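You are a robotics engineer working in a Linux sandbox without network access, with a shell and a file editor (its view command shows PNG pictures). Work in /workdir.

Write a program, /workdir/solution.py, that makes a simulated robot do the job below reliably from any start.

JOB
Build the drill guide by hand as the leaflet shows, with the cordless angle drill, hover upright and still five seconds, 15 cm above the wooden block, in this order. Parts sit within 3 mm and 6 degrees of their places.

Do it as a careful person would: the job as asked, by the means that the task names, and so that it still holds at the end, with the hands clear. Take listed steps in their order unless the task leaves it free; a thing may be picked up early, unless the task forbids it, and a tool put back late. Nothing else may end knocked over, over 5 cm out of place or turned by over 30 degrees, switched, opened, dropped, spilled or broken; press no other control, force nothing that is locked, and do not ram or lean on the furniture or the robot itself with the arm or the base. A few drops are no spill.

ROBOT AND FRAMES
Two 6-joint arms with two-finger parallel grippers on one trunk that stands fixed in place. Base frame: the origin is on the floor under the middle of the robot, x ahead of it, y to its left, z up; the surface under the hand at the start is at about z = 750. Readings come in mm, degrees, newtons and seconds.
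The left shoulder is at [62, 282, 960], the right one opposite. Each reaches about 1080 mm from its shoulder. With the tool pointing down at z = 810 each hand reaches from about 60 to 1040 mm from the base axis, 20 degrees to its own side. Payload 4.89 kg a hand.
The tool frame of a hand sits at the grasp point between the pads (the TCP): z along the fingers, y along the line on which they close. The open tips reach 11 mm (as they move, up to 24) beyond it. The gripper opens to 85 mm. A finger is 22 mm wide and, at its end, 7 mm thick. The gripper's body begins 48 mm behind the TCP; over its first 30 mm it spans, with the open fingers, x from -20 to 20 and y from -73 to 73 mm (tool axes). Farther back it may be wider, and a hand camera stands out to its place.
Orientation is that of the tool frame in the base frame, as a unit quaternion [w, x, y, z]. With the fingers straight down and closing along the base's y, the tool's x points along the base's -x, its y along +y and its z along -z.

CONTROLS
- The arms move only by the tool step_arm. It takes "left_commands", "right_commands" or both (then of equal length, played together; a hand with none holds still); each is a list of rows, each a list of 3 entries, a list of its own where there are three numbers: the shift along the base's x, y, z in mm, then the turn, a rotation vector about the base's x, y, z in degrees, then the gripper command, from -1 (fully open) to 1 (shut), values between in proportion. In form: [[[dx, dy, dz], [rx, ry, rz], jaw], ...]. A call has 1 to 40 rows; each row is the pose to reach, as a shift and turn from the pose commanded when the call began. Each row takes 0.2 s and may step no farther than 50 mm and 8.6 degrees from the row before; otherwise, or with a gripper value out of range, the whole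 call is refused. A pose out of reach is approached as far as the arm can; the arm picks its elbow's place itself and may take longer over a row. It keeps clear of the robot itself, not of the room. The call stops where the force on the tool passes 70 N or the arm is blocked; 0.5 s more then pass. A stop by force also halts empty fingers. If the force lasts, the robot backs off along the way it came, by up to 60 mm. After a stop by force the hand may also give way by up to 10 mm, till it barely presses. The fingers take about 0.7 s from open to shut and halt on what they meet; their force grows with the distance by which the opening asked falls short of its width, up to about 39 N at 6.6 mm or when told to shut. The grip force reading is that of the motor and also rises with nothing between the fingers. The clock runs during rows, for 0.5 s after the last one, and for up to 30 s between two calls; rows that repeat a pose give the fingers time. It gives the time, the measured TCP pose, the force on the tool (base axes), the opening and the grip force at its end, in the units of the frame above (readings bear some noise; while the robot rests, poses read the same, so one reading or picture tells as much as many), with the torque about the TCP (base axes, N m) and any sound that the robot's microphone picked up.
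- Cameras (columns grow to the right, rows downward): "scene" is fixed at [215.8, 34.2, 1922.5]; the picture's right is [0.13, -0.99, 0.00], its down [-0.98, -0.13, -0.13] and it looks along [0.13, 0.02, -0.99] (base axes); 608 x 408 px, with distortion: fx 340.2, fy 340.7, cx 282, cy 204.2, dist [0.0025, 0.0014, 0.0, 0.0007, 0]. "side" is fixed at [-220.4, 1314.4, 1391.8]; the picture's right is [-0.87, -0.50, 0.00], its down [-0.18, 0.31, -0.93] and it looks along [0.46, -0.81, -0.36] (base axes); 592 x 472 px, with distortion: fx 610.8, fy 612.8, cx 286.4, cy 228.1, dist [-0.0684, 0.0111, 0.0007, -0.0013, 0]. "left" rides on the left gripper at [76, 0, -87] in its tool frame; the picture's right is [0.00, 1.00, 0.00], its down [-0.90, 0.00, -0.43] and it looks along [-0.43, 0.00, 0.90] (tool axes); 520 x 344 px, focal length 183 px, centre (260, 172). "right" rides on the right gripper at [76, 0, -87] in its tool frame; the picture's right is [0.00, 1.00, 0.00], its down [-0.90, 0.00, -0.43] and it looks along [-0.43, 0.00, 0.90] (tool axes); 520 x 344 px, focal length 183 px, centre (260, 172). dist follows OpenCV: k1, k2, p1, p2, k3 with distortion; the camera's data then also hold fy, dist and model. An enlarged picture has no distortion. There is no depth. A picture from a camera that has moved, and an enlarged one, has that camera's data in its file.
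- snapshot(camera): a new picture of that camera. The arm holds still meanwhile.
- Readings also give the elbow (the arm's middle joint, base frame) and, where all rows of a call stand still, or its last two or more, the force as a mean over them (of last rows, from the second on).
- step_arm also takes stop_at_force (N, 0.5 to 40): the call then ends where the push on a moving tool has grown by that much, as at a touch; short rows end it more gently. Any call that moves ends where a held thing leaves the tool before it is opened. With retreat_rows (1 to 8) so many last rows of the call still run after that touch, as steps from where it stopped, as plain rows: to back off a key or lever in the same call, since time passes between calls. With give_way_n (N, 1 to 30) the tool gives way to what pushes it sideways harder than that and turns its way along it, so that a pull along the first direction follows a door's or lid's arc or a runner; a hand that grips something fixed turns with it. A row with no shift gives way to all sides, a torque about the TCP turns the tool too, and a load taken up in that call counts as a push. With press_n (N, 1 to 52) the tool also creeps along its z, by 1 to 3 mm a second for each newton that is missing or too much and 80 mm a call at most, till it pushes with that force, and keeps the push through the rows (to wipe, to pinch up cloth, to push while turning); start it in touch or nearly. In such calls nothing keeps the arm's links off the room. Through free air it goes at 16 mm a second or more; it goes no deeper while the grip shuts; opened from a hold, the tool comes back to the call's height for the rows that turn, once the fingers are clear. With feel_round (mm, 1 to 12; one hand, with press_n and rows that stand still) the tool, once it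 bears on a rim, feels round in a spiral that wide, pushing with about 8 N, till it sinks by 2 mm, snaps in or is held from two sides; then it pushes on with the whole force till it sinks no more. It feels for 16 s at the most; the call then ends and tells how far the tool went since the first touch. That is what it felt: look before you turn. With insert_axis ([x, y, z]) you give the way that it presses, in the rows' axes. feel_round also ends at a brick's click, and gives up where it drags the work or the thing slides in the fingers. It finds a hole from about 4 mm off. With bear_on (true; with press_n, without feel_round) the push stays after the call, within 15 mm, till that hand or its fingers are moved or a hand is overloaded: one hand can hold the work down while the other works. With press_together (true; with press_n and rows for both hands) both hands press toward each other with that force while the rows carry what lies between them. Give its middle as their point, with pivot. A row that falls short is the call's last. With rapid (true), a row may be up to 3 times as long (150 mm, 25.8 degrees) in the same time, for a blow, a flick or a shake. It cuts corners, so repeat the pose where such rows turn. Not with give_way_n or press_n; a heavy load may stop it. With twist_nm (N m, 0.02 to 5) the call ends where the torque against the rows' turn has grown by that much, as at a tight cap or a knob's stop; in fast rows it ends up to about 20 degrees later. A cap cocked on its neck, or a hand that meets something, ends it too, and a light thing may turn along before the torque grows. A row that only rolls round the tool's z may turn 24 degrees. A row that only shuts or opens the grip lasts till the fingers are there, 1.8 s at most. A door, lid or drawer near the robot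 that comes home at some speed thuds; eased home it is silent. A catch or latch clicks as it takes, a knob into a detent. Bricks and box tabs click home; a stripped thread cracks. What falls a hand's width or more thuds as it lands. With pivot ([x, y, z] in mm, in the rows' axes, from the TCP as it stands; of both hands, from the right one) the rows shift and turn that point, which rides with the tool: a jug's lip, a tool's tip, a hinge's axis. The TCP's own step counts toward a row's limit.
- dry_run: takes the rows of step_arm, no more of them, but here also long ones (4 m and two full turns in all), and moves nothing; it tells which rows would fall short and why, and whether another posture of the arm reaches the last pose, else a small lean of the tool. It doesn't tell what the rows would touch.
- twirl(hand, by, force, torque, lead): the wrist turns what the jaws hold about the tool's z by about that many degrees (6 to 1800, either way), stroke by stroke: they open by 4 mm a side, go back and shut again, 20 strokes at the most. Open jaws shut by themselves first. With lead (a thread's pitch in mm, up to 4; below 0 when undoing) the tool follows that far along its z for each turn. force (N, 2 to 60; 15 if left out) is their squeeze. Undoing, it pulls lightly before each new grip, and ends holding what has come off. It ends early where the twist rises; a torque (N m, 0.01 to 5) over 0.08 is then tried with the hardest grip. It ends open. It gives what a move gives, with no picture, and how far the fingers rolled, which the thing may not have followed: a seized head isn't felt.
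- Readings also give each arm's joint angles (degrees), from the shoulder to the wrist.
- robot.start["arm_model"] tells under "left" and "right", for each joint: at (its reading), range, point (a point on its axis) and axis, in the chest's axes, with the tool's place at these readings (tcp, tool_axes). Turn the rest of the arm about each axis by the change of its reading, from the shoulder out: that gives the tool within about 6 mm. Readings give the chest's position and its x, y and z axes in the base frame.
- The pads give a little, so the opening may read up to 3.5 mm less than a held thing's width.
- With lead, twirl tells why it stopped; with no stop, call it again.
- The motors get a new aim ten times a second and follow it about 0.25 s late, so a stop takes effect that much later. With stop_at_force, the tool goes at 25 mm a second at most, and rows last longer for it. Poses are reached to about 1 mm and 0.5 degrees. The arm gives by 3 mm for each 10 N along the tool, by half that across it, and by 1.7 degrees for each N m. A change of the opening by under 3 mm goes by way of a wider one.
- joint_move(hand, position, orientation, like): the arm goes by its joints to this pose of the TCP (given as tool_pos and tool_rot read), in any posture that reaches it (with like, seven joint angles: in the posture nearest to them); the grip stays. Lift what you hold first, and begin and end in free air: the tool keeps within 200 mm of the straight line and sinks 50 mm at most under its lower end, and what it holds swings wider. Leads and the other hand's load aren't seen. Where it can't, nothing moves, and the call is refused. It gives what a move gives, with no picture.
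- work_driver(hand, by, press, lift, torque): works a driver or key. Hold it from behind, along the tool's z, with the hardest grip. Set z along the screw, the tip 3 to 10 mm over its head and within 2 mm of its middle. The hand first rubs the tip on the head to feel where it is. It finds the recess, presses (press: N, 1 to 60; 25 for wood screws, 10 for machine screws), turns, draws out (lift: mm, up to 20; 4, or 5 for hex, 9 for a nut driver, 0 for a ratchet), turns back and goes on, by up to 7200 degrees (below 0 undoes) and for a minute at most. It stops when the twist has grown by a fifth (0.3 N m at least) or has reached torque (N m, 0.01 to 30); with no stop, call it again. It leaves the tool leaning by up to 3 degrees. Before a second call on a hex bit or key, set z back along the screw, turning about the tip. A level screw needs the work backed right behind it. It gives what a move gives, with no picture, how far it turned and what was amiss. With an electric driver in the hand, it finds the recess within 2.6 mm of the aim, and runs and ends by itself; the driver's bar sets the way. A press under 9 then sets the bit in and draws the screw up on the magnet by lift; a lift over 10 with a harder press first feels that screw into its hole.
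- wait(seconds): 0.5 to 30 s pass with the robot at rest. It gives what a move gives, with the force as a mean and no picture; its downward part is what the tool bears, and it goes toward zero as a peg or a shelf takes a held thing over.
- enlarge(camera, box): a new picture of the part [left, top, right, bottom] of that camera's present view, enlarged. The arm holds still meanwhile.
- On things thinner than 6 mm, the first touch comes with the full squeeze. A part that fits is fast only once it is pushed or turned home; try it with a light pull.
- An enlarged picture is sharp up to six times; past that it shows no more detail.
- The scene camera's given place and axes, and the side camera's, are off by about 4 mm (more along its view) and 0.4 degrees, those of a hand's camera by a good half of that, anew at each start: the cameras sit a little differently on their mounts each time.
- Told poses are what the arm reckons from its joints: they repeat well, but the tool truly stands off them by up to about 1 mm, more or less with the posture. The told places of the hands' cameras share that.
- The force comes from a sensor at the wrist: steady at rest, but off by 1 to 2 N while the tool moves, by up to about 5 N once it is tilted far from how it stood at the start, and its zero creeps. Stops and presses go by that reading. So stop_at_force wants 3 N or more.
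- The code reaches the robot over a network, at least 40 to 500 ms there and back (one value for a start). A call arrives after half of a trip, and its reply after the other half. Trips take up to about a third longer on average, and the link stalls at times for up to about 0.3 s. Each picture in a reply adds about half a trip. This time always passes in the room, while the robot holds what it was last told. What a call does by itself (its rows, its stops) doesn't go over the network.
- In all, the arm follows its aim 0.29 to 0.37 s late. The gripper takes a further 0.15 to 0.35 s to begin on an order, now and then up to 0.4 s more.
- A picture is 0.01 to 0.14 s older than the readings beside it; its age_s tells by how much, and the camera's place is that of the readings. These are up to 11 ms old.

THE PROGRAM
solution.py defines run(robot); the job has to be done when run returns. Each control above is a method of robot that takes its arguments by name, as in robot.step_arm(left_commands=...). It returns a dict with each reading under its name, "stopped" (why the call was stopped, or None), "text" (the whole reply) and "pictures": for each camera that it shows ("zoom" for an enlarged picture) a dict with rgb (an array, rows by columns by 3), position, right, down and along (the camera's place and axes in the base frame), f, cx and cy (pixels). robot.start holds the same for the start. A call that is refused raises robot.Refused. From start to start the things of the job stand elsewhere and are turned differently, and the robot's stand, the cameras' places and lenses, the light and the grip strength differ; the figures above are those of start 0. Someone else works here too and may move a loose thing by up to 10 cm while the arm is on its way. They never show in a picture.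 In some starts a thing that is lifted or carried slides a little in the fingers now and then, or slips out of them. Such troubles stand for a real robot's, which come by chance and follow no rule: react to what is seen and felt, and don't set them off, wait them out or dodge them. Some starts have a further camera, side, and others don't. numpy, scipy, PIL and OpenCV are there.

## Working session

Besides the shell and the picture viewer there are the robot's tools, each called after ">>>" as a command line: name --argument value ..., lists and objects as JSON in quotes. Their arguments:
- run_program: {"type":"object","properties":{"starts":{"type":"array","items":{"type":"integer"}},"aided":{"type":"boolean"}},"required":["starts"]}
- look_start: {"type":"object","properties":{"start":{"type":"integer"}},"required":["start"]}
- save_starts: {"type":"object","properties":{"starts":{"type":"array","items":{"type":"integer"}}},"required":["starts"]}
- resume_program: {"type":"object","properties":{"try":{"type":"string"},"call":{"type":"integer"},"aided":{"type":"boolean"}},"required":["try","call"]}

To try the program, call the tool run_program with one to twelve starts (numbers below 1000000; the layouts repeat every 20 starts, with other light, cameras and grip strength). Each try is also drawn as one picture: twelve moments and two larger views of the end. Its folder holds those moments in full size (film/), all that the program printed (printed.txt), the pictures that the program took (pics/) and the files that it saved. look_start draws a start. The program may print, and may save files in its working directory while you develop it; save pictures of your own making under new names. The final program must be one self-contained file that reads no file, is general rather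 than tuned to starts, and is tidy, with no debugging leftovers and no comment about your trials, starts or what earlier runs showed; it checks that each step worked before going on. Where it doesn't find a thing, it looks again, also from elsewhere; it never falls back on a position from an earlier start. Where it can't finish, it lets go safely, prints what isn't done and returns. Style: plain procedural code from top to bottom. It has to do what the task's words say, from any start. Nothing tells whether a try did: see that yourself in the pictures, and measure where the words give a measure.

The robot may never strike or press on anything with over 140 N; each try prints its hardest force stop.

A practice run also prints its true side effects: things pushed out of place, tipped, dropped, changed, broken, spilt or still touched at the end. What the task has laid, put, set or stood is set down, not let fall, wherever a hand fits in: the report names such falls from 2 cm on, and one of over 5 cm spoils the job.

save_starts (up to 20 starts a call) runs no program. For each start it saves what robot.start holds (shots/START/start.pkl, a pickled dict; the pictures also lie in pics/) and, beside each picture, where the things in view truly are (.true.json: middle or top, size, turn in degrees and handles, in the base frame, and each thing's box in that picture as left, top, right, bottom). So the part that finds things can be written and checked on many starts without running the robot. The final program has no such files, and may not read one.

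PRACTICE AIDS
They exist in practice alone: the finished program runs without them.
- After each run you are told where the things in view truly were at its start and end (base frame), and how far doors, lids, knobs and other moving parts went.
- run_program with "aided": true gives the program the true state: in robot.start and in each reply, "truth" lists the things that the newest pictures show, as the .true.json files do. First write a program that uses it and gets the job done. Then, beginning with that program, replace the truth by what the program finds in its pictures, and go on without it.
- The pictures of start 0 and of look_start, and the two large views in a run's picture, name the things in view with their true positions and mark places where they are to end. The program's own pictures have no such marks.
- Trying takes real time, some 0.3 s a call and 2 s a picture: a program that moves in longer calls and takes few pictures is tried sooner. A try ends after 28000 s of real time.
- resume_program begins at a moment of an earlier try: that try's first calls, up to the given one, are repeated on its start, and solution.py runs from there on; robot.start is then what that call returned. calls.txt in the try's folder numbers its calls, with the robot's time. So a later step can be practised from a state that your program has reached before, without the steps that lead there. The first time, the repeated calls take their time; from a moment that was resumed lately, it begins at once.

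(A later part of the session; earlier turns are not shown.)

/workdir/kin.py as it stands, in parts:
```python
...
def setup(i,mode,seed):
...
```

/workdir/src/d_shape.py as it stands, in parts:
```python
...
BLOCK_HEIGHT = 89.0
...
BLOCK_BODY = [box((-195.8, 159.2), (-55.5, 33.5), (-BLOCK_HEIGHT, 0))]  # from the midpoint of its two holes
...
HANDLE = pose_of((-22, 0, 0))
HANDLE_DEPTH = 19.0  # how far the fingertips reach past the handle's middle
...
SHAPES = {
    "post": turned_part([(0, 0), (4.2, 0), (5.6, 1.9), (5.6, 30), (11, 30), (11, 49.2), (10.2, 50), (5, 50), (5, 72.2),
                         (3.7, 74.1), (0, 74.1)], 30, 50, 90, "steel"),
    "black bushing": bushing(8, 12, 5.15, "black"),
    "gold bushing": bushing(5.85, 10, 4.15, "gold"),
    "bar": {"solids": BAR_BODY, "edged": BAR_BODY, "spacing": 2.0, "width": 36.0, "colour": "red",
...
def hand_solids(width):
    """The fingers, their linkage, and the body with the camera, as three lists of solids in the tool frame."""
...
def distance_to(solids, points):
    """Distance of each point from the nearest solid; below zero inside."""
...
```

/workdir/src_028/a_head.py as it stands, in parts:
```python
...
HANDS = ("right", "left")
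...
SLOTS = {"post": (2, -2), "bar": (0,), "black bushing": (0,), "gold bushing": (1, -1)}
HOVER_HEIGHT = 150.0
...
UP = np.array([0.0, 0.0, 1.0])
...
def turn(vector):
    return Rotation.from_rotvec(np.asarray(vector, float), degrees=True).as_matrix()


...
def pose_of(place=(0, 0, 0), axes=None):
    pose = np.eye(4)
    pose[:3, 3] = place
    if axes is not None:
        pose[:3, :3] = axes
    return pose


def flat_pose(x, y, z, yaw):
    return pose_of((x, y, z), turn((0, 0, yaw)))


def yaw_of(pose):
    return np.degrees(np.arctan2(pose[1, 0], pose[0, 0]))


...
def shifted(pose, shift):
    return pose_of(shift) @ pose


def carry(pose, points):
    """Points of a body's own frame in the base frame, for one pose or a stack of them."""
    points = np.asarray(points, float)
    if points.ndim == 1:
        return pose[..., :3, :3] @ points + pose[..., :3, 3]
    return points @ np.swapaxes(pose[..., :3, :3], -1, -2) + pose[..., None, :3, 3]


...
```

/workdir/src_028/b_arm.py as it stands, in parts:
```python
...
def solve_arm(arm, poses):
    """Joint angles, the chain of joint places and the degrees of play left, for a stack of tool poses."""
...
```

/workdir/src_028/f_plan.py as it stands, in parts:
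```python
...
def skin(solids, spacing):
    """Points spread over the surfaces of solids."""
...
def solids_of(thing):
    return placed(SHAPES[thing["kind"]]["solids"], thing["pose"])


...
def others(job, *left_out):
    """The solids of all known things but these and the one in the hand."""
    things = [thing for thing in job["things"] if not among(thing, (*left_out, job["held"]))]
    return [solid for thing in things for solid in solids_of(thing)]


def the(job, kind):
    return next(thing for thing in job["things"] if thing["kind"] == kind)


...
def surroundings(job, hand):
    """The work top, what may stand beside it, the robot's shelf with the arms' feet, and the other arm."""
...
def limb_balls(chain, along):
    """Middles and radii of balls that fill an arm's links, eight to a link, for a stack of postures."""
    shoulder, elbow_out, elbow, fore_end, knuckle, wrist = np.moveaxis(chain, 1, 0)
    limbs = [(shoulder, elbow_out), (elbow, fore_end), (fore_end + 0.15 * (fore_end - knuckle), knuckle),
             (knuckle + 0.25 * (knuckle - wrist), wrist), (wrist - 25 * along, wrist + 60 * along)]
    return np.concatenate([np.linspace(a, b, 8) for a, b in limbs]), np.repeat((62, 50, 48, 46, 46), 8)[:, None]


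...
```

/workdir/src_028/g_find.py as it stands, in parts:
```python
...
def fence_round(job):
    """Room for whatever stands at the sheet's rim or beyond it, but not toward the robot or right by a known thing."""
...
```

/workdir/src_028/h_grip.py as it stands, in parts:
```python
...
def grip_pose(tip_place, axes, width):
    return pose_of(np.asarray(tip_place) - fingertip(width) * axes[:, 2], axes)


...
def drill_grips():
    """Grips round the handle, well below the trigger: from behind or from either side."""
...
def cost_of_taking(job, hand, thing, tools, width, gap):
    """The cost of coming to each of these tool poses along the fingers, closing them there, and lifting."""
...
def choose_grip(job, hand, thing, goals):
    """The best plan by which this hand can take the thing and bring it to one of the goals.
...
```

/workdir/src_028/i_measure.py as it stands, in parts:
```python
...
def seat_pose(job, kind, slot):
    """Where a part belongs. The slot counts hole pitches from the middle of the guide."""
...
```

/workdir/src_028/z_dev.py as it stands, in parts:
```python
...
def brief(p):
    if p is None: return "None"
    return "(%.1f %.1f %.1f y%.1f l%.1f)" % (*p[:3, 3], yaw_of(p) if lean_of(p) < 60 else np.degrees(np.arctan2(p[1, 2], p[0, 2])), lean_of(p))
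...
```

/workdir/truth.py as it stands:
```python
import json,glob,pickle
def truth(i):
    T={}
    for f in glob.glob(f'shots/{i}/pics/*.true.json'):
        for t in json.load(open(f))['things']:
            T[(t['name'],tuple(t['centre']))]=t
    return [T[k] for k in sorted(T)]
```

View /workdir/runs/029_start320/film.png

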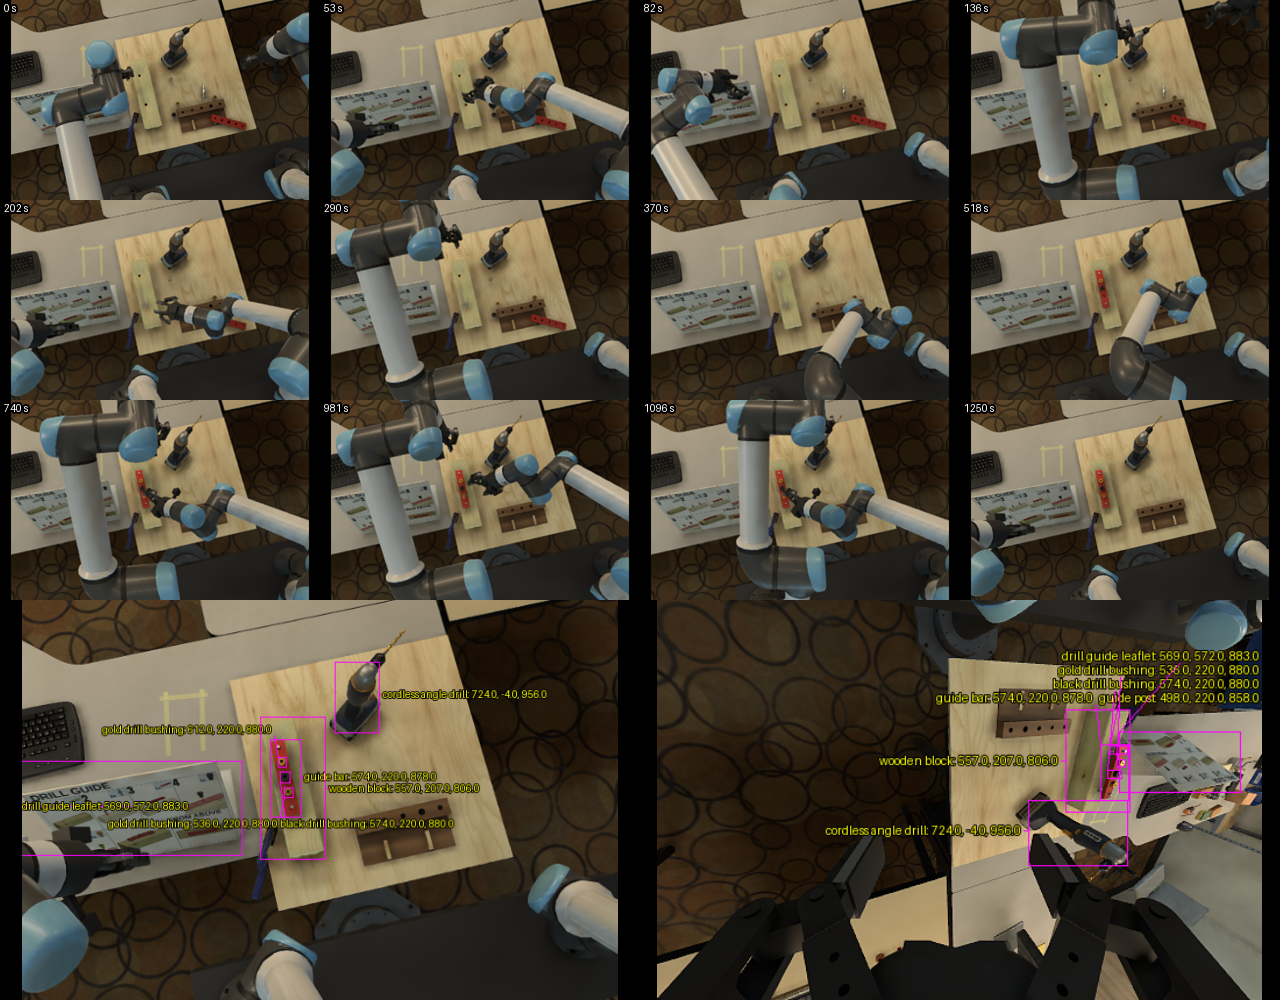

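```bash
cd /workdir && cat src/g_find.py src/z_dev.py
```

```text
# ---------------------------------------------------------------- finding the things

CELL = 2.5
GROUND = np.dstack([*np.mgrid[100:1200:CELL, -700:700:CELL], np.zeros((440, 560))])  # a grid over the arms' reach
COLOURS = {  # lowest and highest brightness, redness and yellowness, as against the plywood's
    "red": ((-5, 0.3, -1), (5, 5, 1)),
    "gold": ((-1.4, -0.08, 0.12), (5, 0.5, 5)),
    "black": ((-5, -0.35, -0.55), (-0.4, 0.12, -0.05)),
    "steel": ((-0.8, -0.25, -0.35), (5, 0.1, -0.03)),
}


def agreement(view, blur):
    """Doubled edge directions of about unit length on clear edges, spread over blur pixels."""
    key = ("agreement", round(blur, 1))
    if key not in view:
        field = cv2.GaussianBlur(edge_field(view), (0, 0), 1.0)
        view[key] = cv2.GaussianBlur(field[..., 1:3] / (field[..., :1] + 1.5), (0, 0), key[1])
    return view[key]


def slide_to_edges(shape, pose, views, reach, screens=(), step=1.0, plane=np.eye(3)[:2]):
    """The best shift of a pose within a plane, by how well its outline lies along edges; and that measure."""
    steps = np.arange(-reach, reach + step / 2, step)
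    shifts = np.array(list(itertools.product(steps, steps))) @ plane
    merit = np.zeros(len(shifts))
    for view in views:
        samples = outline(shape, pose, view, screens)
        if len(samples) >= 8:
            samples = samples[::1 + len(samples) // 200]
            _, normals, weight = edge_normals(view, pose, samples)
            points = carry(pose, samples[:, :3])
            scale = view["f"] / np.linalg.norm(points.mean(0) - view["pose"][:3, 3])
            blur = max(round(0.4 * step * scale), 0.5)
            field = sample(agreement(view, blur), project(view, points + shifts[:, None]))
            merit += (field * doubled(normals)).sum(-1) @ weight / weight.sum() / len(views)
    return shifted(pose, shifts[merit.argmax()]), merit.max()


def ranked(results):
    """Pairs of a pose and its score, the best first."""
    return sorted(results, key=lambda result: -result[1])


def least_score(kind):
    return {"post": 0.33, "drill": 0.3}.get(kind, 0.4)


def level_axis(pose):
    """The same pose of a lying part, spun so that its y axis is level."""
    y = unit(np.cross(UP, pose[:3, 2]))
    return pose_of(pose[:3, 3], np.array([np.cross(y, pose[:3, 2]), y, pose[:3, 2]]).T)


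def is_lying(pose):
    return 45 < lean_of(pose) < 135


def refine(kind, guess, views, screens, slack):
    """Fit a loose thing, leaving it the freedom that it has where it rests."""
    shape = SHAPES[kind]
    if kind == "bar":
        return fit(shape, guess, views, (4, 4, 4, 8, 4, 3), 4 + slack, None, screens, slack)
    if "profile" not in shape:
        return fit(shape, guess, views, (4, 4, 0.1, 0.01, 0.01, 3), 3 + slack, None, screens, slack)
    if not is_lying(guess):
        return fit(shape, guess, views, (3, 3, 0.5, 0.1, 0.1, 0.01), 2 + slack, None, screens, slack)
    shoulder = guess @ pose_of(shape["seat"] * UP)
    pose, score = fit(shape, guess, views, (1, 3, 3, 6, 6, 0.01), 2.5 + slack, shoulder, screens, slack)
    return level_axis(pose), score


def best_fit(kind, guesses, views, screens, reach, slack):
    """Slide each guess onto the edges, refine the likeliest ones, and return the best pose with its score."""
    slid = [slide_to_edges(SHAPES[kind], guess, views, reach, screens, reach / 8) for guess in guesses]
    fits = ranked(refine(kind, pose, views, screens, slack) for pose, _ in ranked(slid)[:4])
    return fits[0] if fits else (None, 0.0)


def seen_at(view, image, points):
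    """What an image of a view shows at these points; not a number outside the picture."""
    pixels = project(view, points)
    inside = ((pixels > 0) & (pixels < size_of(view) - 1)).all(-1, keepdims=True)
    return np.where(inside, sample(image, pixels), np.nan)


def level_edges(views, height):
    """The doubled edge directions on which the views agree, on the ground grid at this height."""
    field = np.zeros((*GROUND.shape[:2], 2), np.float32)
    for view in views:
        dx, dy = np.gradient(seen_at(view, tones(view), GROUND + height * UP) * (1, 2, 2), axis=(0, 1))
        power = (dx * dx + dy * dy).sum(-1, keepdims=True) + 0.025 ** 2
        field += np.nan_to_num(np.dstack([(dx * dx - dy * dy).sum(-1), (2 * dx * dy).sum(-1)]) / power)
    return field - cv2.GaussianBlur(field, (0, 0), 5)


def match_top_face(shape, views, height, count=1):
    """Level poses at this height, each both ways round, at which a box's top face best matches the views' edges."""
    face = shape["edged"][0]
    middle = carry(face[0], face[1] * UP)
    samples = np.concatenate(box_outline(face, middle + 1000 * UP, CELL)) - np.r_[middle, 0, 0, 0]
    half = int(np.linalg.norm(face[1][:2]) / CELL) + 2
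    field = cv2.GaussianBlur(level_edges(views, height + middle[2]), (0, 0), 0.5 + half / 100)
    best, yaws, poses = np.zeros(GROUND.shape[:2]), np.zeros(GROUND.shape[:2]), []
    for yaw in range(0, 180, 2):
        spin, kernel = turn((0, 0, yaw)).T, np.zeros((2 * half + 1, 2 * half + 1, 2), np.float32)
        cells = np.round(samples[:, :3] @ spin / CELL).astype(int) + half
        np.add.at(kernel, (cells[:, 0], cells[:, 1]), -doubled(samples[:, 3:] @ spin))
        merit = sum(cv2.filter2D(field[..., i], -1, kernel[..., i], borderType=cv2.BORDER_CONSTANT) for i in (0, 1))
        best, yaws = np.maximum(merit, best), np.where(merit > best, yaw, yaws)
    for _ in range(count):
        peak = np.unravel_index(best.argmax(), best.shape)
        poses += [flat_pose(*GROUND[peak][:2], height + middle[2], yaws[peak] + flip) @ pose_of(-middle)
                  for flip in (0, 180)]
        best[np.linalg.norm(GROUND - GROUND[peak], axis=-1) < half * CELL / 2] = 0
    return poses


def inside_sheet(job, points):
    """How far inside the rim of the plywood sheet these points are, seen from above."""
    return (SHEET_BODY[0][1][:2] - np.abs(carry(np.linalg.inv(job["plywood"]), points)[..., :2])).min(-1)


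def fence_round(job):
    """Room for whatever stands at the sheet's rim or beyond it, but not toward the robot or right by a known thing."""
    plywood, known = job["plywood"], skin(others(job), 20)
    sides = [plywood @ flat_pose(0, 0, 0, spin) @ pose_of((320, 0, 0)) for spin in range(0, 360, 90)]
    fence = []
    for side in sides:
        if side[:2, 0] @ unit(plywood[:2, 3]) > -0.45:
            inner = max(carry(np.linalg.inv(side), known)[:, 0].max() + 20, -45)
            fence += placed([box((inner, 400), (-320, 320), (0, 75)),
                             box((max(inner, 35), 400), (-320, 320), (0, 255))], side)
    return fence


def resting_places(job, points):
    """These points, put down onto the sheet, the board, the block or the fitted bar."""
    ground = points * (1, 1, 0)
    places = ground + job["sheet"] * UP
    for thing in [the(job, "board"), the(job, "block"), *fitted_parts(job, "bar")]:
        for solid in solids_of(thing):
            top = corners([solid])[:, 2].max()
            places[distance_to([solid], ground + (top - 1) * UP) < 0, 2] = top
    return places


def colour_map(job, views, colour, points, screens):
    """How well the views agree that these points have the colour. Grey and black count only against the sheet."""
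    (low, high), rows = COLOURS[colour], []
    for view in views:
        shade = seen_at(view, tones(view), points)
        shade -= np.nanmedian(shade[inside_sheet(job, points) > 40], axis=0)
        likeness = np.clip(np.minimum(shade - low, high - shade) / (0.25, 0.1, 0.07), 0, 1).prod(-1)
        likely = np.flatnonzero(likeness > 0)
        if colour in ("steel", "black"):
            behind = ray_to_height(view, project(view, points[likely]), job["sheet"])
            likeness[likely[inside_sheet(job, behind) < 8]] = np.nan
        rows.append(likeness)
    likely = np.flatnonzero(np.nansum(rows, axis=0) > 0.2)
    for view, likeness in zip(views, rows):
        likeness[likely[hidden(screens + view["screens"], points[likely], view["pose"][:3, 3])]] = np.nan
    return (np.nansum(rows, axis=0) / (np.isfinite(rows).sum(0) + 0.7)) ** 2


def coloured_spots(job, views, colour, heights, size, screens):
    """Patches of this colour and size at these heights above their resting places, the likeliest first."""
    places = resting_places(job, GROUND)
    inside = inside_sheet(job, places)
    layers = np.zeros((len(heights), *inside.shape))
    layers[:, inside > -60] = [colour_map(job, views, colour, places[inside > -60] + h * UP, screens) for h in heights]
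    patches = ndimage.gaussian_filter(layers, (0, size / CELL / 4, size / CELL / 4)).max(0)
    merit, spots = patches * np.clip(inside / 100, 0.2, 1), []
    while len(spots) < 7 and merit.max() > 0.04:
        peak = np.unravel_index(merit.argmax(), merit.shape)
        labels = ndimage.label(patches > 0.45 * patches[peak])[0]
        patch = places[labels == labels[peak], :2]
        (xx, xy), (_, yy) = np.cov(patch.T, ddof=0)
        spots.append({"peak": places[peak], "merit": merit[peak], "middle": patch.mean(0),
                      "yaw": np.degrees(np.arctan2(2 * xy, xx - yy)) / 2})
        merit[(labels == labels[peak]) | (np.linalg.norm(GROUND - GROUND[peak], axis=-1) < size)] = 0
    return spots


def overview(job):
    """Wide views of the work top from four places, which change from one survey to the next."""
    middle = np.r_[job["plywood"][:2, 3], job["sheet"]]
    ahead, aside = ((0, 0), (0, 0), (90, 90), (0, 0), (90, -90))[job["surveys"] % 5]
    job["surveys"] += 1
    area, views = middle + corners([box((-385, 385), (-400, 400), (0, 1))]), []
    leeway = np.array(list(itertools.product((0, -60, 60, -130, 130), (0, -80, 80), (0, -60))))
    job["tag"] = "wide"  #DEV
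    for x, y in ((-250, 230), (40 + ahead, 180)):
        for hand in (job["hand"], other_hand(job["hand"])):
            tools = np.array([pose_of(middle + place, turn((SIDE[hand] * 8, 4 + place[0] / 13, 0)) @ DOWNWARD)
                              for place in leeway + (x, aside - SIDE[hand] * y, 530)])
            cost = np.linalg.norm(leeway, axis=1) / 60 + crowding(job, hand, tools, others(job))
            if go_to_best(job, hand, tools, cost) is not None:
                views.append(look(job, hand, area))
    require(len(views) >= 2, "the hands can't get over the work top")
    return views


def add_thing(job, kind, pose, score):
    say(job, "  found", kind, brief(pose), round(score, 2))  #DEV
    require(score > 0.3 - 0.02 * len(job["failed"]), "the %s wasn't found" % kind)
    job["things"] = [thing for thing in job["things"] if thing["kind"] != kind] + [{"kind": kind, "pose": pose}]


def find_block(job, views):
    """Its holes tell which way round it lies. Once they are filled, it is taken to have turned the lesser way."""
    guesses = match_top_face(SHAPES["block"], views, job["sheet"] + BLOCK_HEIGHT)
    if fitted_parts(job):
        before = the(job, "block")["pose"]
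        pose = min(guesses, key=lambda guess: gap_between(guess, before)[1])
        if (np.array(gap_between(pose, before)) > (6, 3)).any():
            say(job, "  block moved", brief(pose), brief(before))  #DEV
            move_block(job, pose)
        return
    slid = ranked(slide_to_edges(BLOCK_HOLES, guess, views, 8) for guess in guesses)[0][0]
    pose = fit(BLOCK_HOLES, slid, views, (4, 4, 0.1, 0.01, 0.01, 3), 4, slack=2.5)[0]
    add_thing(job, "block", pose, refine("block", pose, views, [], 2.5)[1])


def find_large_things(job, views):
    job["plywood"] = match_top_face(SHAPES["sheet"], views, job["sheet"])[0]
    find_block(job, views)
    guesses = match_top_face(SHAPES["board"], views, job["sheet"], 8)
    add_thing(job, "board", *best_fit("board", guesses, views, [], 16, 2.5))
    guesses = [flat_pose(*spot["middle"], job["sheet"], yaw)
               for spot in coloured_spots(job, views, "black", (45,), 70, [])[:1] for yaw in range(0, 360, 8)]
    add_thing(job, "drill", *best_fit("drill", guesses, views, [], 32, 2.5))
    if not fitted_parts(job, "bar"):
        leans = [pose_of(height * UP, turn((0, pitch, 0)) @ turn((roll, 0, 0)))
                 for height, pitch, roll in itertools.product((8, 15, 23), (-7, 0, 7), (-38, -20, 0, 20, 38))]
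        guesses = [flat_pose(*spot["middle"], level, spot["yaw"]) @ lean
                   for spot in coloured_spots(job, views, "red", (15,), 30, [])[:1]
                   for level in {job["sheet"], spot["peak"][2]} for lean in leans]
        add_thing(job, "bar", *best_fit("bar", guesses, views, [], 16, 2.5))
    job["fence"] = fence_round(job)


def stances(shape, place):
    """The ways in which a turned part can rest with its thick part over this place."""
    thick = pose_of(-(shape["seat"] + shape["head"]) / 2 * UP)
    middle = place + (shape["width"] / 2 + 0.5) * UP
    lying = [pose_of(middle, turn((0, 0, yaw)) @ turn((0, shape["lies at"], 0))) @ thick for yaw in range(0, 360, 10)]
    return [pose_of(place), pose_of(place + shape["length"] * UP, turn((0, 180, 0)))] + lying


def around(place):
    """The room that a turned part may take up at this resting place."""
    return place + corners([box((-45, 45), (-45, 45), (1, 20)), box((-18, 18), (-18, 18), (1, 78))])


def find_turned_parts(job, views, kind):
    """Pick out likely spots by colour, and tell by its outline whether a part is there and how it rests.

    A part that shows nowhere else may have slipped into its seat.
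    """
    shape = SHAPES[kind]
    doubted = [thing for thing in fitted_parts(job, kind) if thing.get("doubted")]
    screens = [(pose, half + 3, is_round) for pose, half, is_round in others(job)]
    heights = shape["width"] / 2, (shape["seat"] + shape["head"]) / 2
    leads = [(stances(shape, spot["peak"]), {})
             for spot in coloured_spots(job, views, shape["colour"], heights, shape["width"], screens)]
    if kind == "post" or fitted_parts(job, "bar"):
        leads += [([seat_pose(job, kind, slot)], {"slot": slot}) for slot in open_slots(job, kind)]
    missing, unsure = len(open_slots(job, kind)) + len(doubted), []

    def is_new(pose):
        return distance_to(others(job), carry(pose, heights[1] * UP)) > 4

    for guesses, seat in leads:
        if missing and is_new(guesses[0]):
            job["tag"] = "spot " + kind  #DEV
            close = [look(job, hand, around(guesses[0][:3, 3])) for hand in HANDS]
            pose, score = best_fit(kind, guesses, close, others(job), 3 if seat else 10, 0.7)
            say(job, "  spot", kind, guesses[0][:3, 3], seat, brief(pose), round(score, 2))  #DEV
            if score > 0.4 and is_new(pose):
                job["things"].append({"kind": kind, "pose": pose, **seat})
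                missing -= 1
            elif score > 0.2 and not seat:
                unsure.append((score, pose))
    for _, pose in sorted(unsure, key=lambda lead: -lead[0]):
        if missing > len(doubted) and is_new(pose):
            job["things"].append({"kind": kind, "pose": pose})
            missing -= 1
    job["things"] = [thing for thing in job["things"] if not among(thing, doubted[missing:])]


def survey(job):
    """Find all that isn't fitted yet."""
    views = overview(job)
    find_large_things(job, views)
    job["things"] = [thing for thing in job["things"] if "slot" in thing or "profile" not in SHAPES[thing["kind"]]]
    for kind in ("black bushing", "gold bushing", "post"):
        find_turned_parts(job, views, kind)
    job["fence"] = fence_round(job)




import pickle, copy, time, resource  #DEV
np.set_printoptions(suppress=True, precision=2, linewidth=200)
PEAK = [0]
def say(job, *a):
    rss = resource.getrusage(0).ru_maxrss // 1000
    if rss > PEAK[0] + 50: PEAK[0] = rss; a = (*a, "RSS", rss)
    job.setdefault("lines", job["now"].setdefault("lines", [])).append("%5.0f #%d " % (job["now"].get("time", 0), len(job["log"]) - 1) + " ".join(str(x) for x in a))
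def brief(p):
    if p is None: return "None"
    return "(%.1f %.1f %.1f y%.1f l%.1f)" % (*p[:3, 3], yaw_of(p) if lean_of(p) < 60 else np.degrees(np.arctan2(p[1, 2], p[0, 2])), lean_of(p))
def delta(tool, pose, grip):
    g = np.linalg.inv(tool) @ pose
    return np.r_[g[:3, 3] - grip[:3, 3], turn_vector(g[:3, :3] @ grip[:3, :3].T)].round(1)
def plain(t):
    return t and dict(t)
def log_view(job, view):
    job["log"].append(dict(view, tag=job.get("tag"), things=[plain(t) for t in job["things"]], held=plain(job["held"]), truth=job.get("truth"), sheet=job["sheet"], opening=opening(job, view["hand"])))
def show_truth(job, names):
    if not job["robot"].start.get("truth"): return
    T = {}
    for cam in ("scene", "left", "right"):
        for t in job["robot"].snapshot(camera=cam).get("truth") or []:
            T[(t["name"], tuple(t["centre"]))] = t
    for t in T.values():
        if any(n in t["name"] for n in names) and "leaflet" not in t["name"]: say(job, "      true", t["name"], t["centre"], t.get("yaw"), t.get("tilt"), t.get("foot_top_z"), t.get("now", ""))
def save_log(job):
    open("log.txt", "w").write("\n".join(job["now"].get("lines", [])) + "\n")
    pickle.dump({k: job.get(k) for k in ("log", "lens", "arm", "levels", "plywood", "fence", "fix")}, open("log.pkl", "wb"))
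def from_truth(T):
    out = []
    for t in T:
        n, c = t["name"], np.array(t["centre"], float)
        kind = {"guide post": "post", "black drill bushing": "black bushing", "gold drill bushing": "gold bushing", "guide bar": "bar", "wooden block": "block", "guide parts board": "board", "cordless angle drill": "drill"}.get(n)
        if kind is None: continue
        if kind == "block": p = flat_pose(c[0], c[1], 851, t["yaw"] - 90) @ pose_of((18.3, 11, 0))
        elif kind == "board": p = flat_pose(c[0], c[1], 762, t["yaw"])
        elif kind == "drill": p = flat_pose(c[0], c[1], 762, t["yaw"]) @ pose_of((2.5, 0, 0))
        elif kind == "bar": p = flat_pose(*c, t["yaw"])
        else: p = pose_of(c) @ pose_of((0, 0, -SHAPES[kind]["length"] / 2))
        out.append({"kind": kind, "pose": p, "misses": [], "t": t})
    return out
```

```bash
cd /workdir && nproc && cat > t51.py <<'EOF'
import sys
sys.argv=['x']+sys.argv[1:]
src=open('/workdir/kin.py').read().split("if __name__=='__main__':")[0]
exec(src)
def built(i):
    job=setup(i,'plain',i)
    for kind in SLOTS:
        for t,s in zip([t for t in job['things'] if t['kind']==kind],SLOTS[kind]):
            t.update(pose=seat_pose(job,kind,s),slot=s)
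    job['fence']=fence_round(job)
    return job
def hover_goals(job):
    drill, middle = the(job, "drill"), carry(the(job, "block")["pose"], BLOCK_BODY[0][0][:3, 3])
    return [{"pose": flat_pose(*middle[:2], job["sheet"] + BLOCK_HEIGHT + HOVER_HEIGHT, yaw_of(drill["pose"]) + yaw),
              "cost": abs(yaw) / 100} for yaw in sorted(range(-90, 91, 15), key=abs)]
def why(job,hand,pose,solids,width):
    poses=pose[None]
    a, chain, play = solve_arm(job["arm"][hand], poses)
    balls, radii = limb_balls(chain, poses[:, :3, 2])
    out={'play':play[0]-4}
    out['self']=min(((np.linalg.norm(balls - carry(poses, point), axis=-1) - radii)[:16].min(0) - 75)[0] for point in ((85, 0, -100), (0, 0, -30)))
    S=solids+surroundings(job,hand)
    d=np.array([(distance_to([s], balls[4:]) - radii[4:]).min()-12 for s in S]); out['limb%d'%d.argmin()]=d.min()
    f,l,b=hand_solids(width)
    for n,(p,least) in dict(body=(skin(b,20),9),links=(skin(l,18),4),fing=(skin(f,7),.8)).items():
        d=np.array([distance_to([s],carry(poses,p)).min()-least for s in S]); out[n+str(d.argmin())]=d.min()
    return a[0].round(0),{k:round(float(v),1) for k,v in out.items() if v<5}
if __name__=='__main__':
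    job=built(0); job['alone']=True; d=the(job,'drill'); home=d['pose']; print(brief(home))
    print([(t['kind'],len(SHAPES[t['kind']]['solids'])) for t in job['things']], len(others(job)), len(job['fence']))
    for pose in (home,flat_pose(724,-4,762,-53)@pose_of((2.5,0,0))):
        d['pose']=pose; job["drill's place"]=home
        print(brief(pose))
        for hand in HANDS:
            for (tool,w,g,c),lab in zip(drill_grips(),itertools.product((0,90,-90),(0,10,20,30),(0,180))):
                t=cost_of_taking(job,hand,d,(pose@tool)[None],w,g)[0]
                if lab[1]==30 or np.isfinite(t): print(' ',hand,lab,round(t,2),why(job,hand,pose@tool,others(job),w+2*g),why(job,hand,pose@tool@pose_of(-55*UP),others(job),w+2*g)[1])
            p=choose_grip(job,hand,d,hover_goals(job)); print(hand,p['cost'])
EOF
python3 t51.py
```

```text
2
(729.1 9.7 762.0 y-65.0 l0.0)
[('black bushing', 2), ('drill', 9), ('gold bushing', 2), ('gold bushing', 2), ('bar', 1), ('board', 4), ('post', 3), ('post', 3), ('block', 1)] 27 6
(729.1 9.7 762.0 y-65.0 l0.0)
  right (0, 30, 0) inf (array([ 39.,  63.,  42.,  82., 147., 117.]), {'limb7': -26.1, 'body26': -7.2}) {'body15': -12.9}
  right (0, 30, 180) inf (array([ 39.,  63.,  42.,  82., 147., -63.]), {'self': -57.0, 'limb7': -26.1, 'body7': -17.0}) {'self': -61.8}
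  right (90, 30, 0) 1.58 (array([ 24.,  47., 100., 207.,  90.,  -0.]), {}) {}
  right (90, 30, 180) inf (array([ 24.,  47., 100., 207.,  90., 180.]), {'play': -8.7, 'body7': -18.6}) {'play': -8.7}
  right (-90, 30, 0) inf (array([ 25.,  82.,   0.,  22.,  90., 180.]), {'play': -16.0, 'limb10': -57.1, 'body32': 3.2}) {'play': -16.0, 'limb33': -52.3, 'body33': -18.0}
  right (-90, 30, 180) inf (array([25., 82.,  0., 22., 90., -0.]), {'play': -16.0, 'limb10': -57.1, 'body7': -18.6}) {'play': -16.0, 'limb33': -52.3, 'body33': -18.0}
right 2.7937749708514685
  left (0, 30, 0) inf (array([  6.,  44., 102., 188.,  42., -39.]), {'limb29': -97.9, 'body26': -7.2}) {'limb29': -105.4, 'body15': -12.9}
  left (0, 30, 180) inf (array([  6.,  44., 102., 188.,  42., 141.]), {'limb29': -97.9, 'body7': -17.0}) {'limb29': -105.4}
  left (90, 30, 0) 3.65 (array([ 34.,  50.,  89., 180., 138.,  40.]), {}) {'play': 4.5}
  left (90, 30, 180) inf (array([  34.,   50.,   89.,  180.,  138., -140.]), {'body7': -18.6}) {'play': 4.5}
  left (-90, 30, 0) inf (array([  11.,   81.,    0.,   27.,   59., -160.]), {'play': -16.0, 'limb29': -52.5, 'body32': 3.2}) {'play': -16.0, 'limb33': -52.3, 'body33': -18.0}
  left (-90, 30, 180) inf (array([11., 81.,  0., 27., 59., 20.]), {'play': -16.0, 'limb29': -52.5, 'body7': -18.6}) {'play': -16.0, 'limb33': -52.3, 'body33': -18.0}
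left 6.8072896744926785
(725.5 -6.0 762.0 y-53.0 l0.0)
  right (0, 30, 0) 6.71 (array([ 39.,  54.,  65., 116., 150.,  95.]), {'play': 0.7}) {'play': 3.2}
  right (0, 30, 180) inf (array([ 39.,  54.,  65., 116., 150., -85.]), {'play': 0.7, 'self': -26.5, 'body7': -17.0}) {'play': 3.2, 'self': -36.1}
  right (90, 30, 0) inf (array([ 19.,  45., 104., 208.,  74.,  -9.]), {}) {'limb31': -3.0}
  right (90, 30, 180) inf (array([ 19.,  45., 104., 208.,  74., 171.]), {'play': 0.4, 'body7': -18.6}) {'play': 1.3, 'limb31': -3.0}
  right (-90, 30, 0) inf (array([ 26.,  82.,   0.,  22.,  99., 175.]), {'play': -16.0, 'limb10': -60.9}) {'play': -16.0, 'limb33': -33.8}
  right (-90, 30, 180) inf (array([26., 82.,  0., 22., 99., -5.]), {'play': -16.0, 'self': 1.1, 'limb10': -60.9, 'body7': -18.6}) {'play': -16.0, 'self': 4.2, 'limb33': -33.8}
right inf
  left (0, 30, 0) inf (array([ 11.,  44., 105., 201.,  55., -24.]), {'limb29': -58.6}) {'limb29': -94.7}
  left (0, 30, 180) inf (array([ 11.,  44., 105., 201.,  55., 156.]), {'limb29': -58.6, 'body7': -17.0}) {'limb29': -94.7}
  left (90, 30, 0) inf (array([ 37.,  51.,  82., 158., 146.,  61.]), {'play': -2.4}) {'play': -3.4}
  left (90, 30, 180) inf (array([  37.,   51.,   82.,  158.,  146., -119.]), {'play': -2.4, 'body7': -18.6}) {'play': -3.4}
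  left (-90, 30, 0) inf (array([  10.,   71.,   22.,   43.,   51., -152.]), {'limb33': -20.3}) {'play': -16.0, 'limb29': -41.7}
  left (-90, 30, 180) inf (array([10., 71., 22., 43., 51., 28.]), {'limb33': -20.3, 'body7': -18.6}) {'play': -16.0, 'limb29': -41.7}
left inf
```

```bash
cd /workdir && cat truth.py && cat > t52.py <<'EOF'
exec(open('/workdir/t51.py').read().split("if __name__=='__main__':\n    job=built(0)")[0])
for i in range(20):
    job=built(i); T=truth(i); P=job['plywood']; d=the(job,'drill')
    # frame: station frame from drill yaw
    st=flat_pose(*P[:3,3],round((yaw_of(P)-(yaw_of(d['pose'])+65))/90)*-90+yaw_of(P))
    o=[]
    for t in T:
        if any(k in t['name'] for k in ('guide post','bushing','guide bar','wooden block','parts board','angle drill','plywood','sheet')): continue
        c=carry(np.linalg.inv(st),np.array(t['centre'],float))
        if np.abs(c[:2]).max()<700: o.append('%s(%d,%d) s%s top%s'%(t['name'][-14:],c[0],c[1],[int(v) for v in t.get('size',[])],t.get('foot_top_z',[0,0])[1]))
    print(i,brief(st),'drill',brief(np.linalg.inv(st)@d['pose']),'|',' '.join(o))
EOF
python3 t52.py
```

```text
import json,glob,pickle
def truth(i):
    T={}
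    for f in glob.glob(f'shots/{i}/pics/*.true.json'):
        for t in json.load(open(f))['things']:
            T[(t['name'],tuple(t['centre']))]=t
    return [T[k] for k in sorted(T)]
0 (581.0 -9.0 762.0 y-0.0 l0.0) drill (148.1 18.7 0.0 y-65.0 l0.0) | bar clamp(-156,313) s[122, 28, 309] top836.0 drill chuck(156,2) s[] top0 rection switch(144,28) s[] top0  guide leaflet(-11,580) s[420, 193, 265] top1015.0 gold drill bit(174,-36) s[7, 7, 95] top1077.0
1 (581.0 42.0 762.0 y-0.0 l0.0) drill (148.1 18.7 0.0 y-65.0 l0.0) | bar clamp(-157,313) s[122, 28, 309] top836.0 drill chuck(156,2) s[] top0 rection switch(144,28) s[] top0 drill trigger(149,17) s[] top0 gold drill bit(174,-36) s[7, 7, 95] top1077.0 r battery pack(148,18) s[130, 76, 72] top834.0
2 (532.0 -9.0 762.0 y-0.0 l0.0) drill (147.1 18.7 0.0 y-65.0 l0.0) | drill chuck(155,3) s[] top0 rection switch(143,29) s[] top0 drill trigger(148,17) s[] top0 gold drill bit(173,-35) s[7, 7, 95] top1077.0 ing tape strip(219,418) s[155, 14, 0] top750.0 r battery pack(147,19) s[130, 76, 72] top834.0
3 (582.0 -159.0 762.0 y-0.0 l0.0) drill (147.1 18.7 0.0 y-65.0 l0.0) | bar clamp(-158,314) s[122, 28, 309] top836.0 drill chuck(155,3) s[] top0 rection switch(143,29) s[] top0  guide leaflet(-29,597) s[420, 193, 265] top1015.0 drill trigger(148,17) s[] top0 gold drill bit(173,-35) s[7, 7, 95] top1077.0
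4 (581.0 -109.0 762.0 y-0.0 l0.0) drill (148.1 18.7 0.0 y-65.0 l0.0) | bar clamp(-156,313) s[122, 28, 309] top836.0 drill chuck(156,2) s[] top0 rection switch(144,28) s[] top0  guide leaflet(27,545) s[420, 193, 265] top1015.0 drill trigger(149,16) s[] top0 gold drill bit(174,-36) s[7, 7, 95] top1077.0
5 (688.0 -64.0 762.0 y-45.0 l0.0) drill (147.4 18.2 0.0 y-65.0 l0.0) | drill chuck(155,2) s[] top0 rection switch(142,28) s[] top0 drill trigger(148,16) s[] top0 gold drill bit(173,-36) s[7, 7, 95] top1077.0 r battery pack(147,19) s[130, 76, 72] top834.0
6 (581.0 42.0 762.0 y-0.0 l0.0) drill (148.1 18.7 0.0 y-65.0 l0.0) | bar clamp(-157,313) s[122, 28, 309] top836.0 drill chuck(156,2) s[] top0 rection switch(144,28) s[] top0 drill trigger(149,17) s[] top0 gold drill bit(174,-36) s[7, 7, 95] top1077.0 r battery pack(148,18) s[130, 76, 72] top834.0
7 (582.0 -9.0 762.0 y-0.0 l0.0) drill (147.1 18.7 0.0 y-65.0 l0.0) | bar clamp(-158,313) s[122, 28, 309] top836.0 drill chuck(155,3) s[] top0 rection switch(143,29) s[] top0  guide leaflet(-23,589) s[420, 193, 265] top1015.0 gold drill bit(173,-35) s[7, 7, 95] top1077.0 r battery pack(147,19) s[130, 76, 72] top834.0
8 (532.0 -109.0 762.0 y-0.0 l0.0) drill (147.1 18.7 0.0 y-65.0 l0.0) | bar clamp(-158,313) s[122, 28, 309] top836.0 drill chuck(155,3) s[] top0 rection switch(143,29) s[] top0  guide leaflet(-41,595) s[420, 193, 265] top1015.0 gold drill bit(173,-35) s[7, 7, 95] top1077.0 r battery pack(147,19) s[130, 76, 72] top834.0
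9 (582.0 -8.0 762.0 y-0.0 l0.0) drill (147.1 18.7 0.0 y-65.0 l0.0) | bar clamp(-158,312) s[122, 28, 309] top836.0 drill chuck(155,2) s[] top0 rection switch(143,28) s[] top0 drill trigger(148,17) s[] top0 gold drill bit(173,-36) s[7, 7, 95] top1077.0 r battery pack(147,18) s[130, 76, 72] top834.0
10 (582.0 -9.0 762.0 y-0.0 l0.0) drill (147.1 18.7 0.0 y-65.0 l0.0) | bar clamp(-158,313) s[122, 28, 309] top836.0 drill chuck(155,3) s[] top0 rection switch(143,29) s[] top0 drill trigger(148,17) s[] top0 gold drill bit(173,-35) s[7, 7, 95] top1077.0 r battery pack(147,19) s[130, 76, 72] top834.0
11 (532.0 -159.0 762.0 y-0.0 l0.0) drill (147.1 18.7 0.0 y-65.0 l0.0) | bar clamp(-158,313) s[122, 28, 309] top836.0 drill chuck(155,3) s[] top0 rection switch(143,29) s[] top0 drill trigger(148,17) s[] top0 gold drill bit(173,-35) s[7, 7, 95] top1077.0 r battery pack(147,19) s[130, 76, 72] top834.0
12 (582.0 -8.0 762.0 y-0.0 l0.0) drill (147.1 18.7 0.0 y-65.0 l0.0) | bar clamp(-158,312) s[122, 28, 309] top836.0 drill chuck(155,2) s[] top0 rection switch(143,28) s[] top0 drill trigger(148,17) s[] top0 gold drill bit(173,-36) s[7, 7, 95] top1077.0 r battery pack(147,18) s[130, 76, 72] top834.0
13 (532.0 41.0 762.0 y-0.0 l0.0) drill (147.1 18.7 0.0 y-65.0 l0.0) | bar clamp(-158,314) s[122, 28, 309] top836.0 drill chuck(155,3) s[] top0 rection switch(143,29) s[] top0 drill trigger(148,17) s[] top0 gold drill bit(173,-35) s[7, 7, 95] top1077.0 r battery pack(147,19) s[130, 76, 72] top834.0
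14 (532.0 -59.0 762.0 y-0.0 l0.0) drill (147.1 18.7 0.0 y-65.0 l0.0) | bar clamp(-158,313) s[122, 28, 309] top836.0 drill chuck(155,3) s[] top0 rection switch(143,29) s[] top0 gold drill bit(173,-35) s[7, 7, 95] top1077.0 r battery pack(147,19) s[130, 76, 72] top834.0
15 (581.0 -59.0 762.0 y-0.0 l0.0) drill (148.1 18.7 0.0 y-65.0 l0.0) | bar clamp(-156,313) s[122, 28, 309] top836.0 drill chuck(156,2) s[] top0 rection switch(144,28) s[] top0  guide leaflet(-17,615) s[420, 193, 265] top1015.0 gold drill bit(174,-36) s[7, 7, 95] top1077.0 ing tape strip(221,417) s[155, 14, 0] top750.0 r battery pack(148,18) s[130, 76, 72] top834.0
16 (531.0 -59.0 762.0 y-0.0 l0.0) drill (148.1 18.7 0.0 y-65.0 l0.0) | bar clamp(-156,313) s[122, 28, 309] top836.0 drill chuck(156,2) s[] top0 rection switch(144,28) s[] top0 drill trigger(149,16) s[] top0 gold drill bit(174,-36) s[7, 7, 95] top1077.0 r battery pack(148,18) s[130, 76, 72] top834.0
17 (582.0 41.0 762.0 y-0.0 l0.0) drill (147.1 18.7 0.0 y-65.0 l0.0) | bar clamp(-158,314) s[122, 28, 309] top836.0 drill chuck(155,3) s[] top0 rection switch(143,29) s[] top0 drill trigger(148,17) s[] top0 gold drill bit(173,-35) s[7, 7, 95] top1077.0 r battery pack(147,19) s[130, 76, 72] top834.0
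18 (532.0 -9.0 762.0 y-0.0 l0.0) drill (147.1 18.7 0.0 y-65.0 l0.0) | bar clamp(-158,314) s[122, 28, 309] top836.0 drill chuck(155,3) s[] top0 rection switch(143,29) s[] top0  guide leaflet(-5,587) s[420, 193, 265] top1015.0 drill trigger(148,17) s[] top0 gold drill bit(173,-35) s[7, 7, 95] top1077.0 r battery pack(147,19) s[130, 76, 72] top834.0
19 (581.0 -109.0 762.0 y-0.0 l0.0) drill (148.1 18.7 0.0 y-65.0 l0.0) | bar clamp(-156,313) s[122, 28, 309] top836.0 drill chuck(156,2) s[] top0 rection switch(144,28) s[] top0 drill trigger(149,16) s[] top0 gold drill bit(174,-36) s[7, 7, 95] top1077.0
```

```bash
cd /workdir && cat > t53.py <<'EOF'
exec(open('/workdir/t51.py').read().split("if __name__=='__main__':\n    job=built(0)")[0])
G0=drill_grips
def mk(skews,dips=(0,10,20,30),heights=(123,)):
    def g():
        grips = []
        for (spin, width), dip, flip, skew,h in itertools.product(((0, 37.0), (90, 50.0), (-90, 50.0)), dips, (0, 180),skews,heights):
            axes = turn((0, 0, spin+skew)) @ turn((0, 90 + dip, 0)) @ turn((0, 0, flip))
            tool = grip_pose(HANDLE[:3, 3] + h * UP + HANDLE_DEPTH * axes[:, 2], axes, width)
            grips.append((tool, width, 16, 0.5 * (spin != 0) + dip / 60+abs(skew)/3))
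        return grips
    return g
def ok(job,d):
    return ''.join(h[0] for h in HANDS if np.isfinite(choose_grip(job,h,d,hover_goals(job))['cost'])) or '-'
if __name__=='__main__':
  mode=sys.argv[1]
  for i in map(int,sys.argv[2:]):
    job=built(i); job['alone']=True; d=the(job,'drill'); home=d['pose']; rng=np.random.default_rng(i); out=[]
    for k in range(6):
        if mode=='twist':
            tw=(-25,-12,6,12,18,25)[k]; d['pose']=shifted(home@flat_pose(0,0,0,tw),np.r_[rng.uniform(-15,15,2),0]); job["drill's place"]=home; lab='%d'%tw
        else:
            a=k*60+rng.uniform(0,60); s=turn((0,0,a))@(rng.uniform(50,100),0,0); d['pose']=shifted(home,s); lab='%d,%d'%tuple(s[:2])
            if distance_to(others(job,d),skin(solids_of(d),15)).min()<5: continue
        F=job['fence']=fence_round(job); r=[]
        for gr,fe in ((G0,F),(mk((0,-12,12)),F),(G0,F[::2]),(mk((0,-12,12)),F[::2])):
            drill_grips=gr; job['fence']=fe; r.append(ok(job,d))
            if r[0]!='-': break
        out.append(lab+':'+'/'.join(r))
    print(i,' '.join(out),flush=True)
EOF
(OMP_NUM_THREADS=1 python3 t53.py twist 0 1 2 3 4 5 6 8 11 13 14 15 18 > /tmp/a.txt 2>&1 &  OMP_NUM_THREADS=1 python3 t53.py move 0 1 2 3 4 5 6 8 11 13 14 15 18 > /tmp/b.txt 2>&1; wait); cat /tmp/a.txt /tmp/b.txt
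```

```text
0 -25:r -12:rl 6:rl 12:r 18:r 25:-/-/r/r
1 -25:r -12:r 6:rl 12:r 18:-/rl/r/rl 25:-/r/r/r
2 -25:r -12:rl 6:r 12:-/rl/r/rl 18:-/r/r/rl 25:-/-/r/rl
3 -25:r -12:r 6:r 12:r 18:-/r/r/r 25:-/r/r/r
4 -25:r -12:rl 6:r 12:r 18:-/r/r/r 25:l
5 -25:l -12:rl 6:rl 12:rl 18:rl 25:rl
6 -25:rl -12:rl 6:rl 12:r 18:-/rl/r/rl 25:-/r/r/r
8 -25:r -12:r 6:r 12:r 18:-/r/r/r 25:-/r/r/r
11 -25:r -12:r 6:r 12:r 18:r 25:-/r/r/r
13 -25:r -12:r 6:r 12:-/r/r/rl 18:r 25:-/r/r/rl
14 -25:r -12:rl 6:r 12:r 18:-/r/r/rl 25:l
15 -25:r -12:r 6:r 12:r 18:r 25:-/r/r/r
18 -25:r -12:r 6:r 12:r 18:-/r/r/r 25:-/r/r/r
0 49,39:rl 23,45:rl -93,18:rl -69,-51:r 4,-96:l 49,-9:rl
1 83,49:rl 35,90:r -53,46:rl -45,-53:rl 2,-51:rl 74,-19:rl
2 62,17:rl -17,51:rl -78,35:rl -51,-10:r -19,-80:-/rl/r/rl 51,-25:rl
3 61,5:rl -41,58:r -50,-27:r 13,-54:r 60,-45:r
4 41,63:r -25,47:rl -63,27:r -39,-43:r 29,-71:r 73,-7:rl
5 -1,64:rl -37,57:rl -47,-21:rl -45,-89:rl 57,-21:rl
6 56,35:r 9,68:rl -81,1:rl -50,-43:rl 10,-55:rl 50,-77:l
8 93,33:rl -68,9:r -61,-30:r -29,-67:-/rl/r/rl 44,-44:r
11 74,10:r -5,51:r -56,-4:r 36,-72:r 59,-46:r
13 57,72:r -40,-30:rl 41,-90:l 66,-61:rl
14 43,52:rl -72,28:r -59,-61:r -2,-78:-/rl/r/rl 51,-13:rl
15 67,60:r -51,24:r -49,-45:r -4,-98:r 89,-20:rl
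18 -78,2:r -61,-49:r -1,-56:r 65,-57:rl
```

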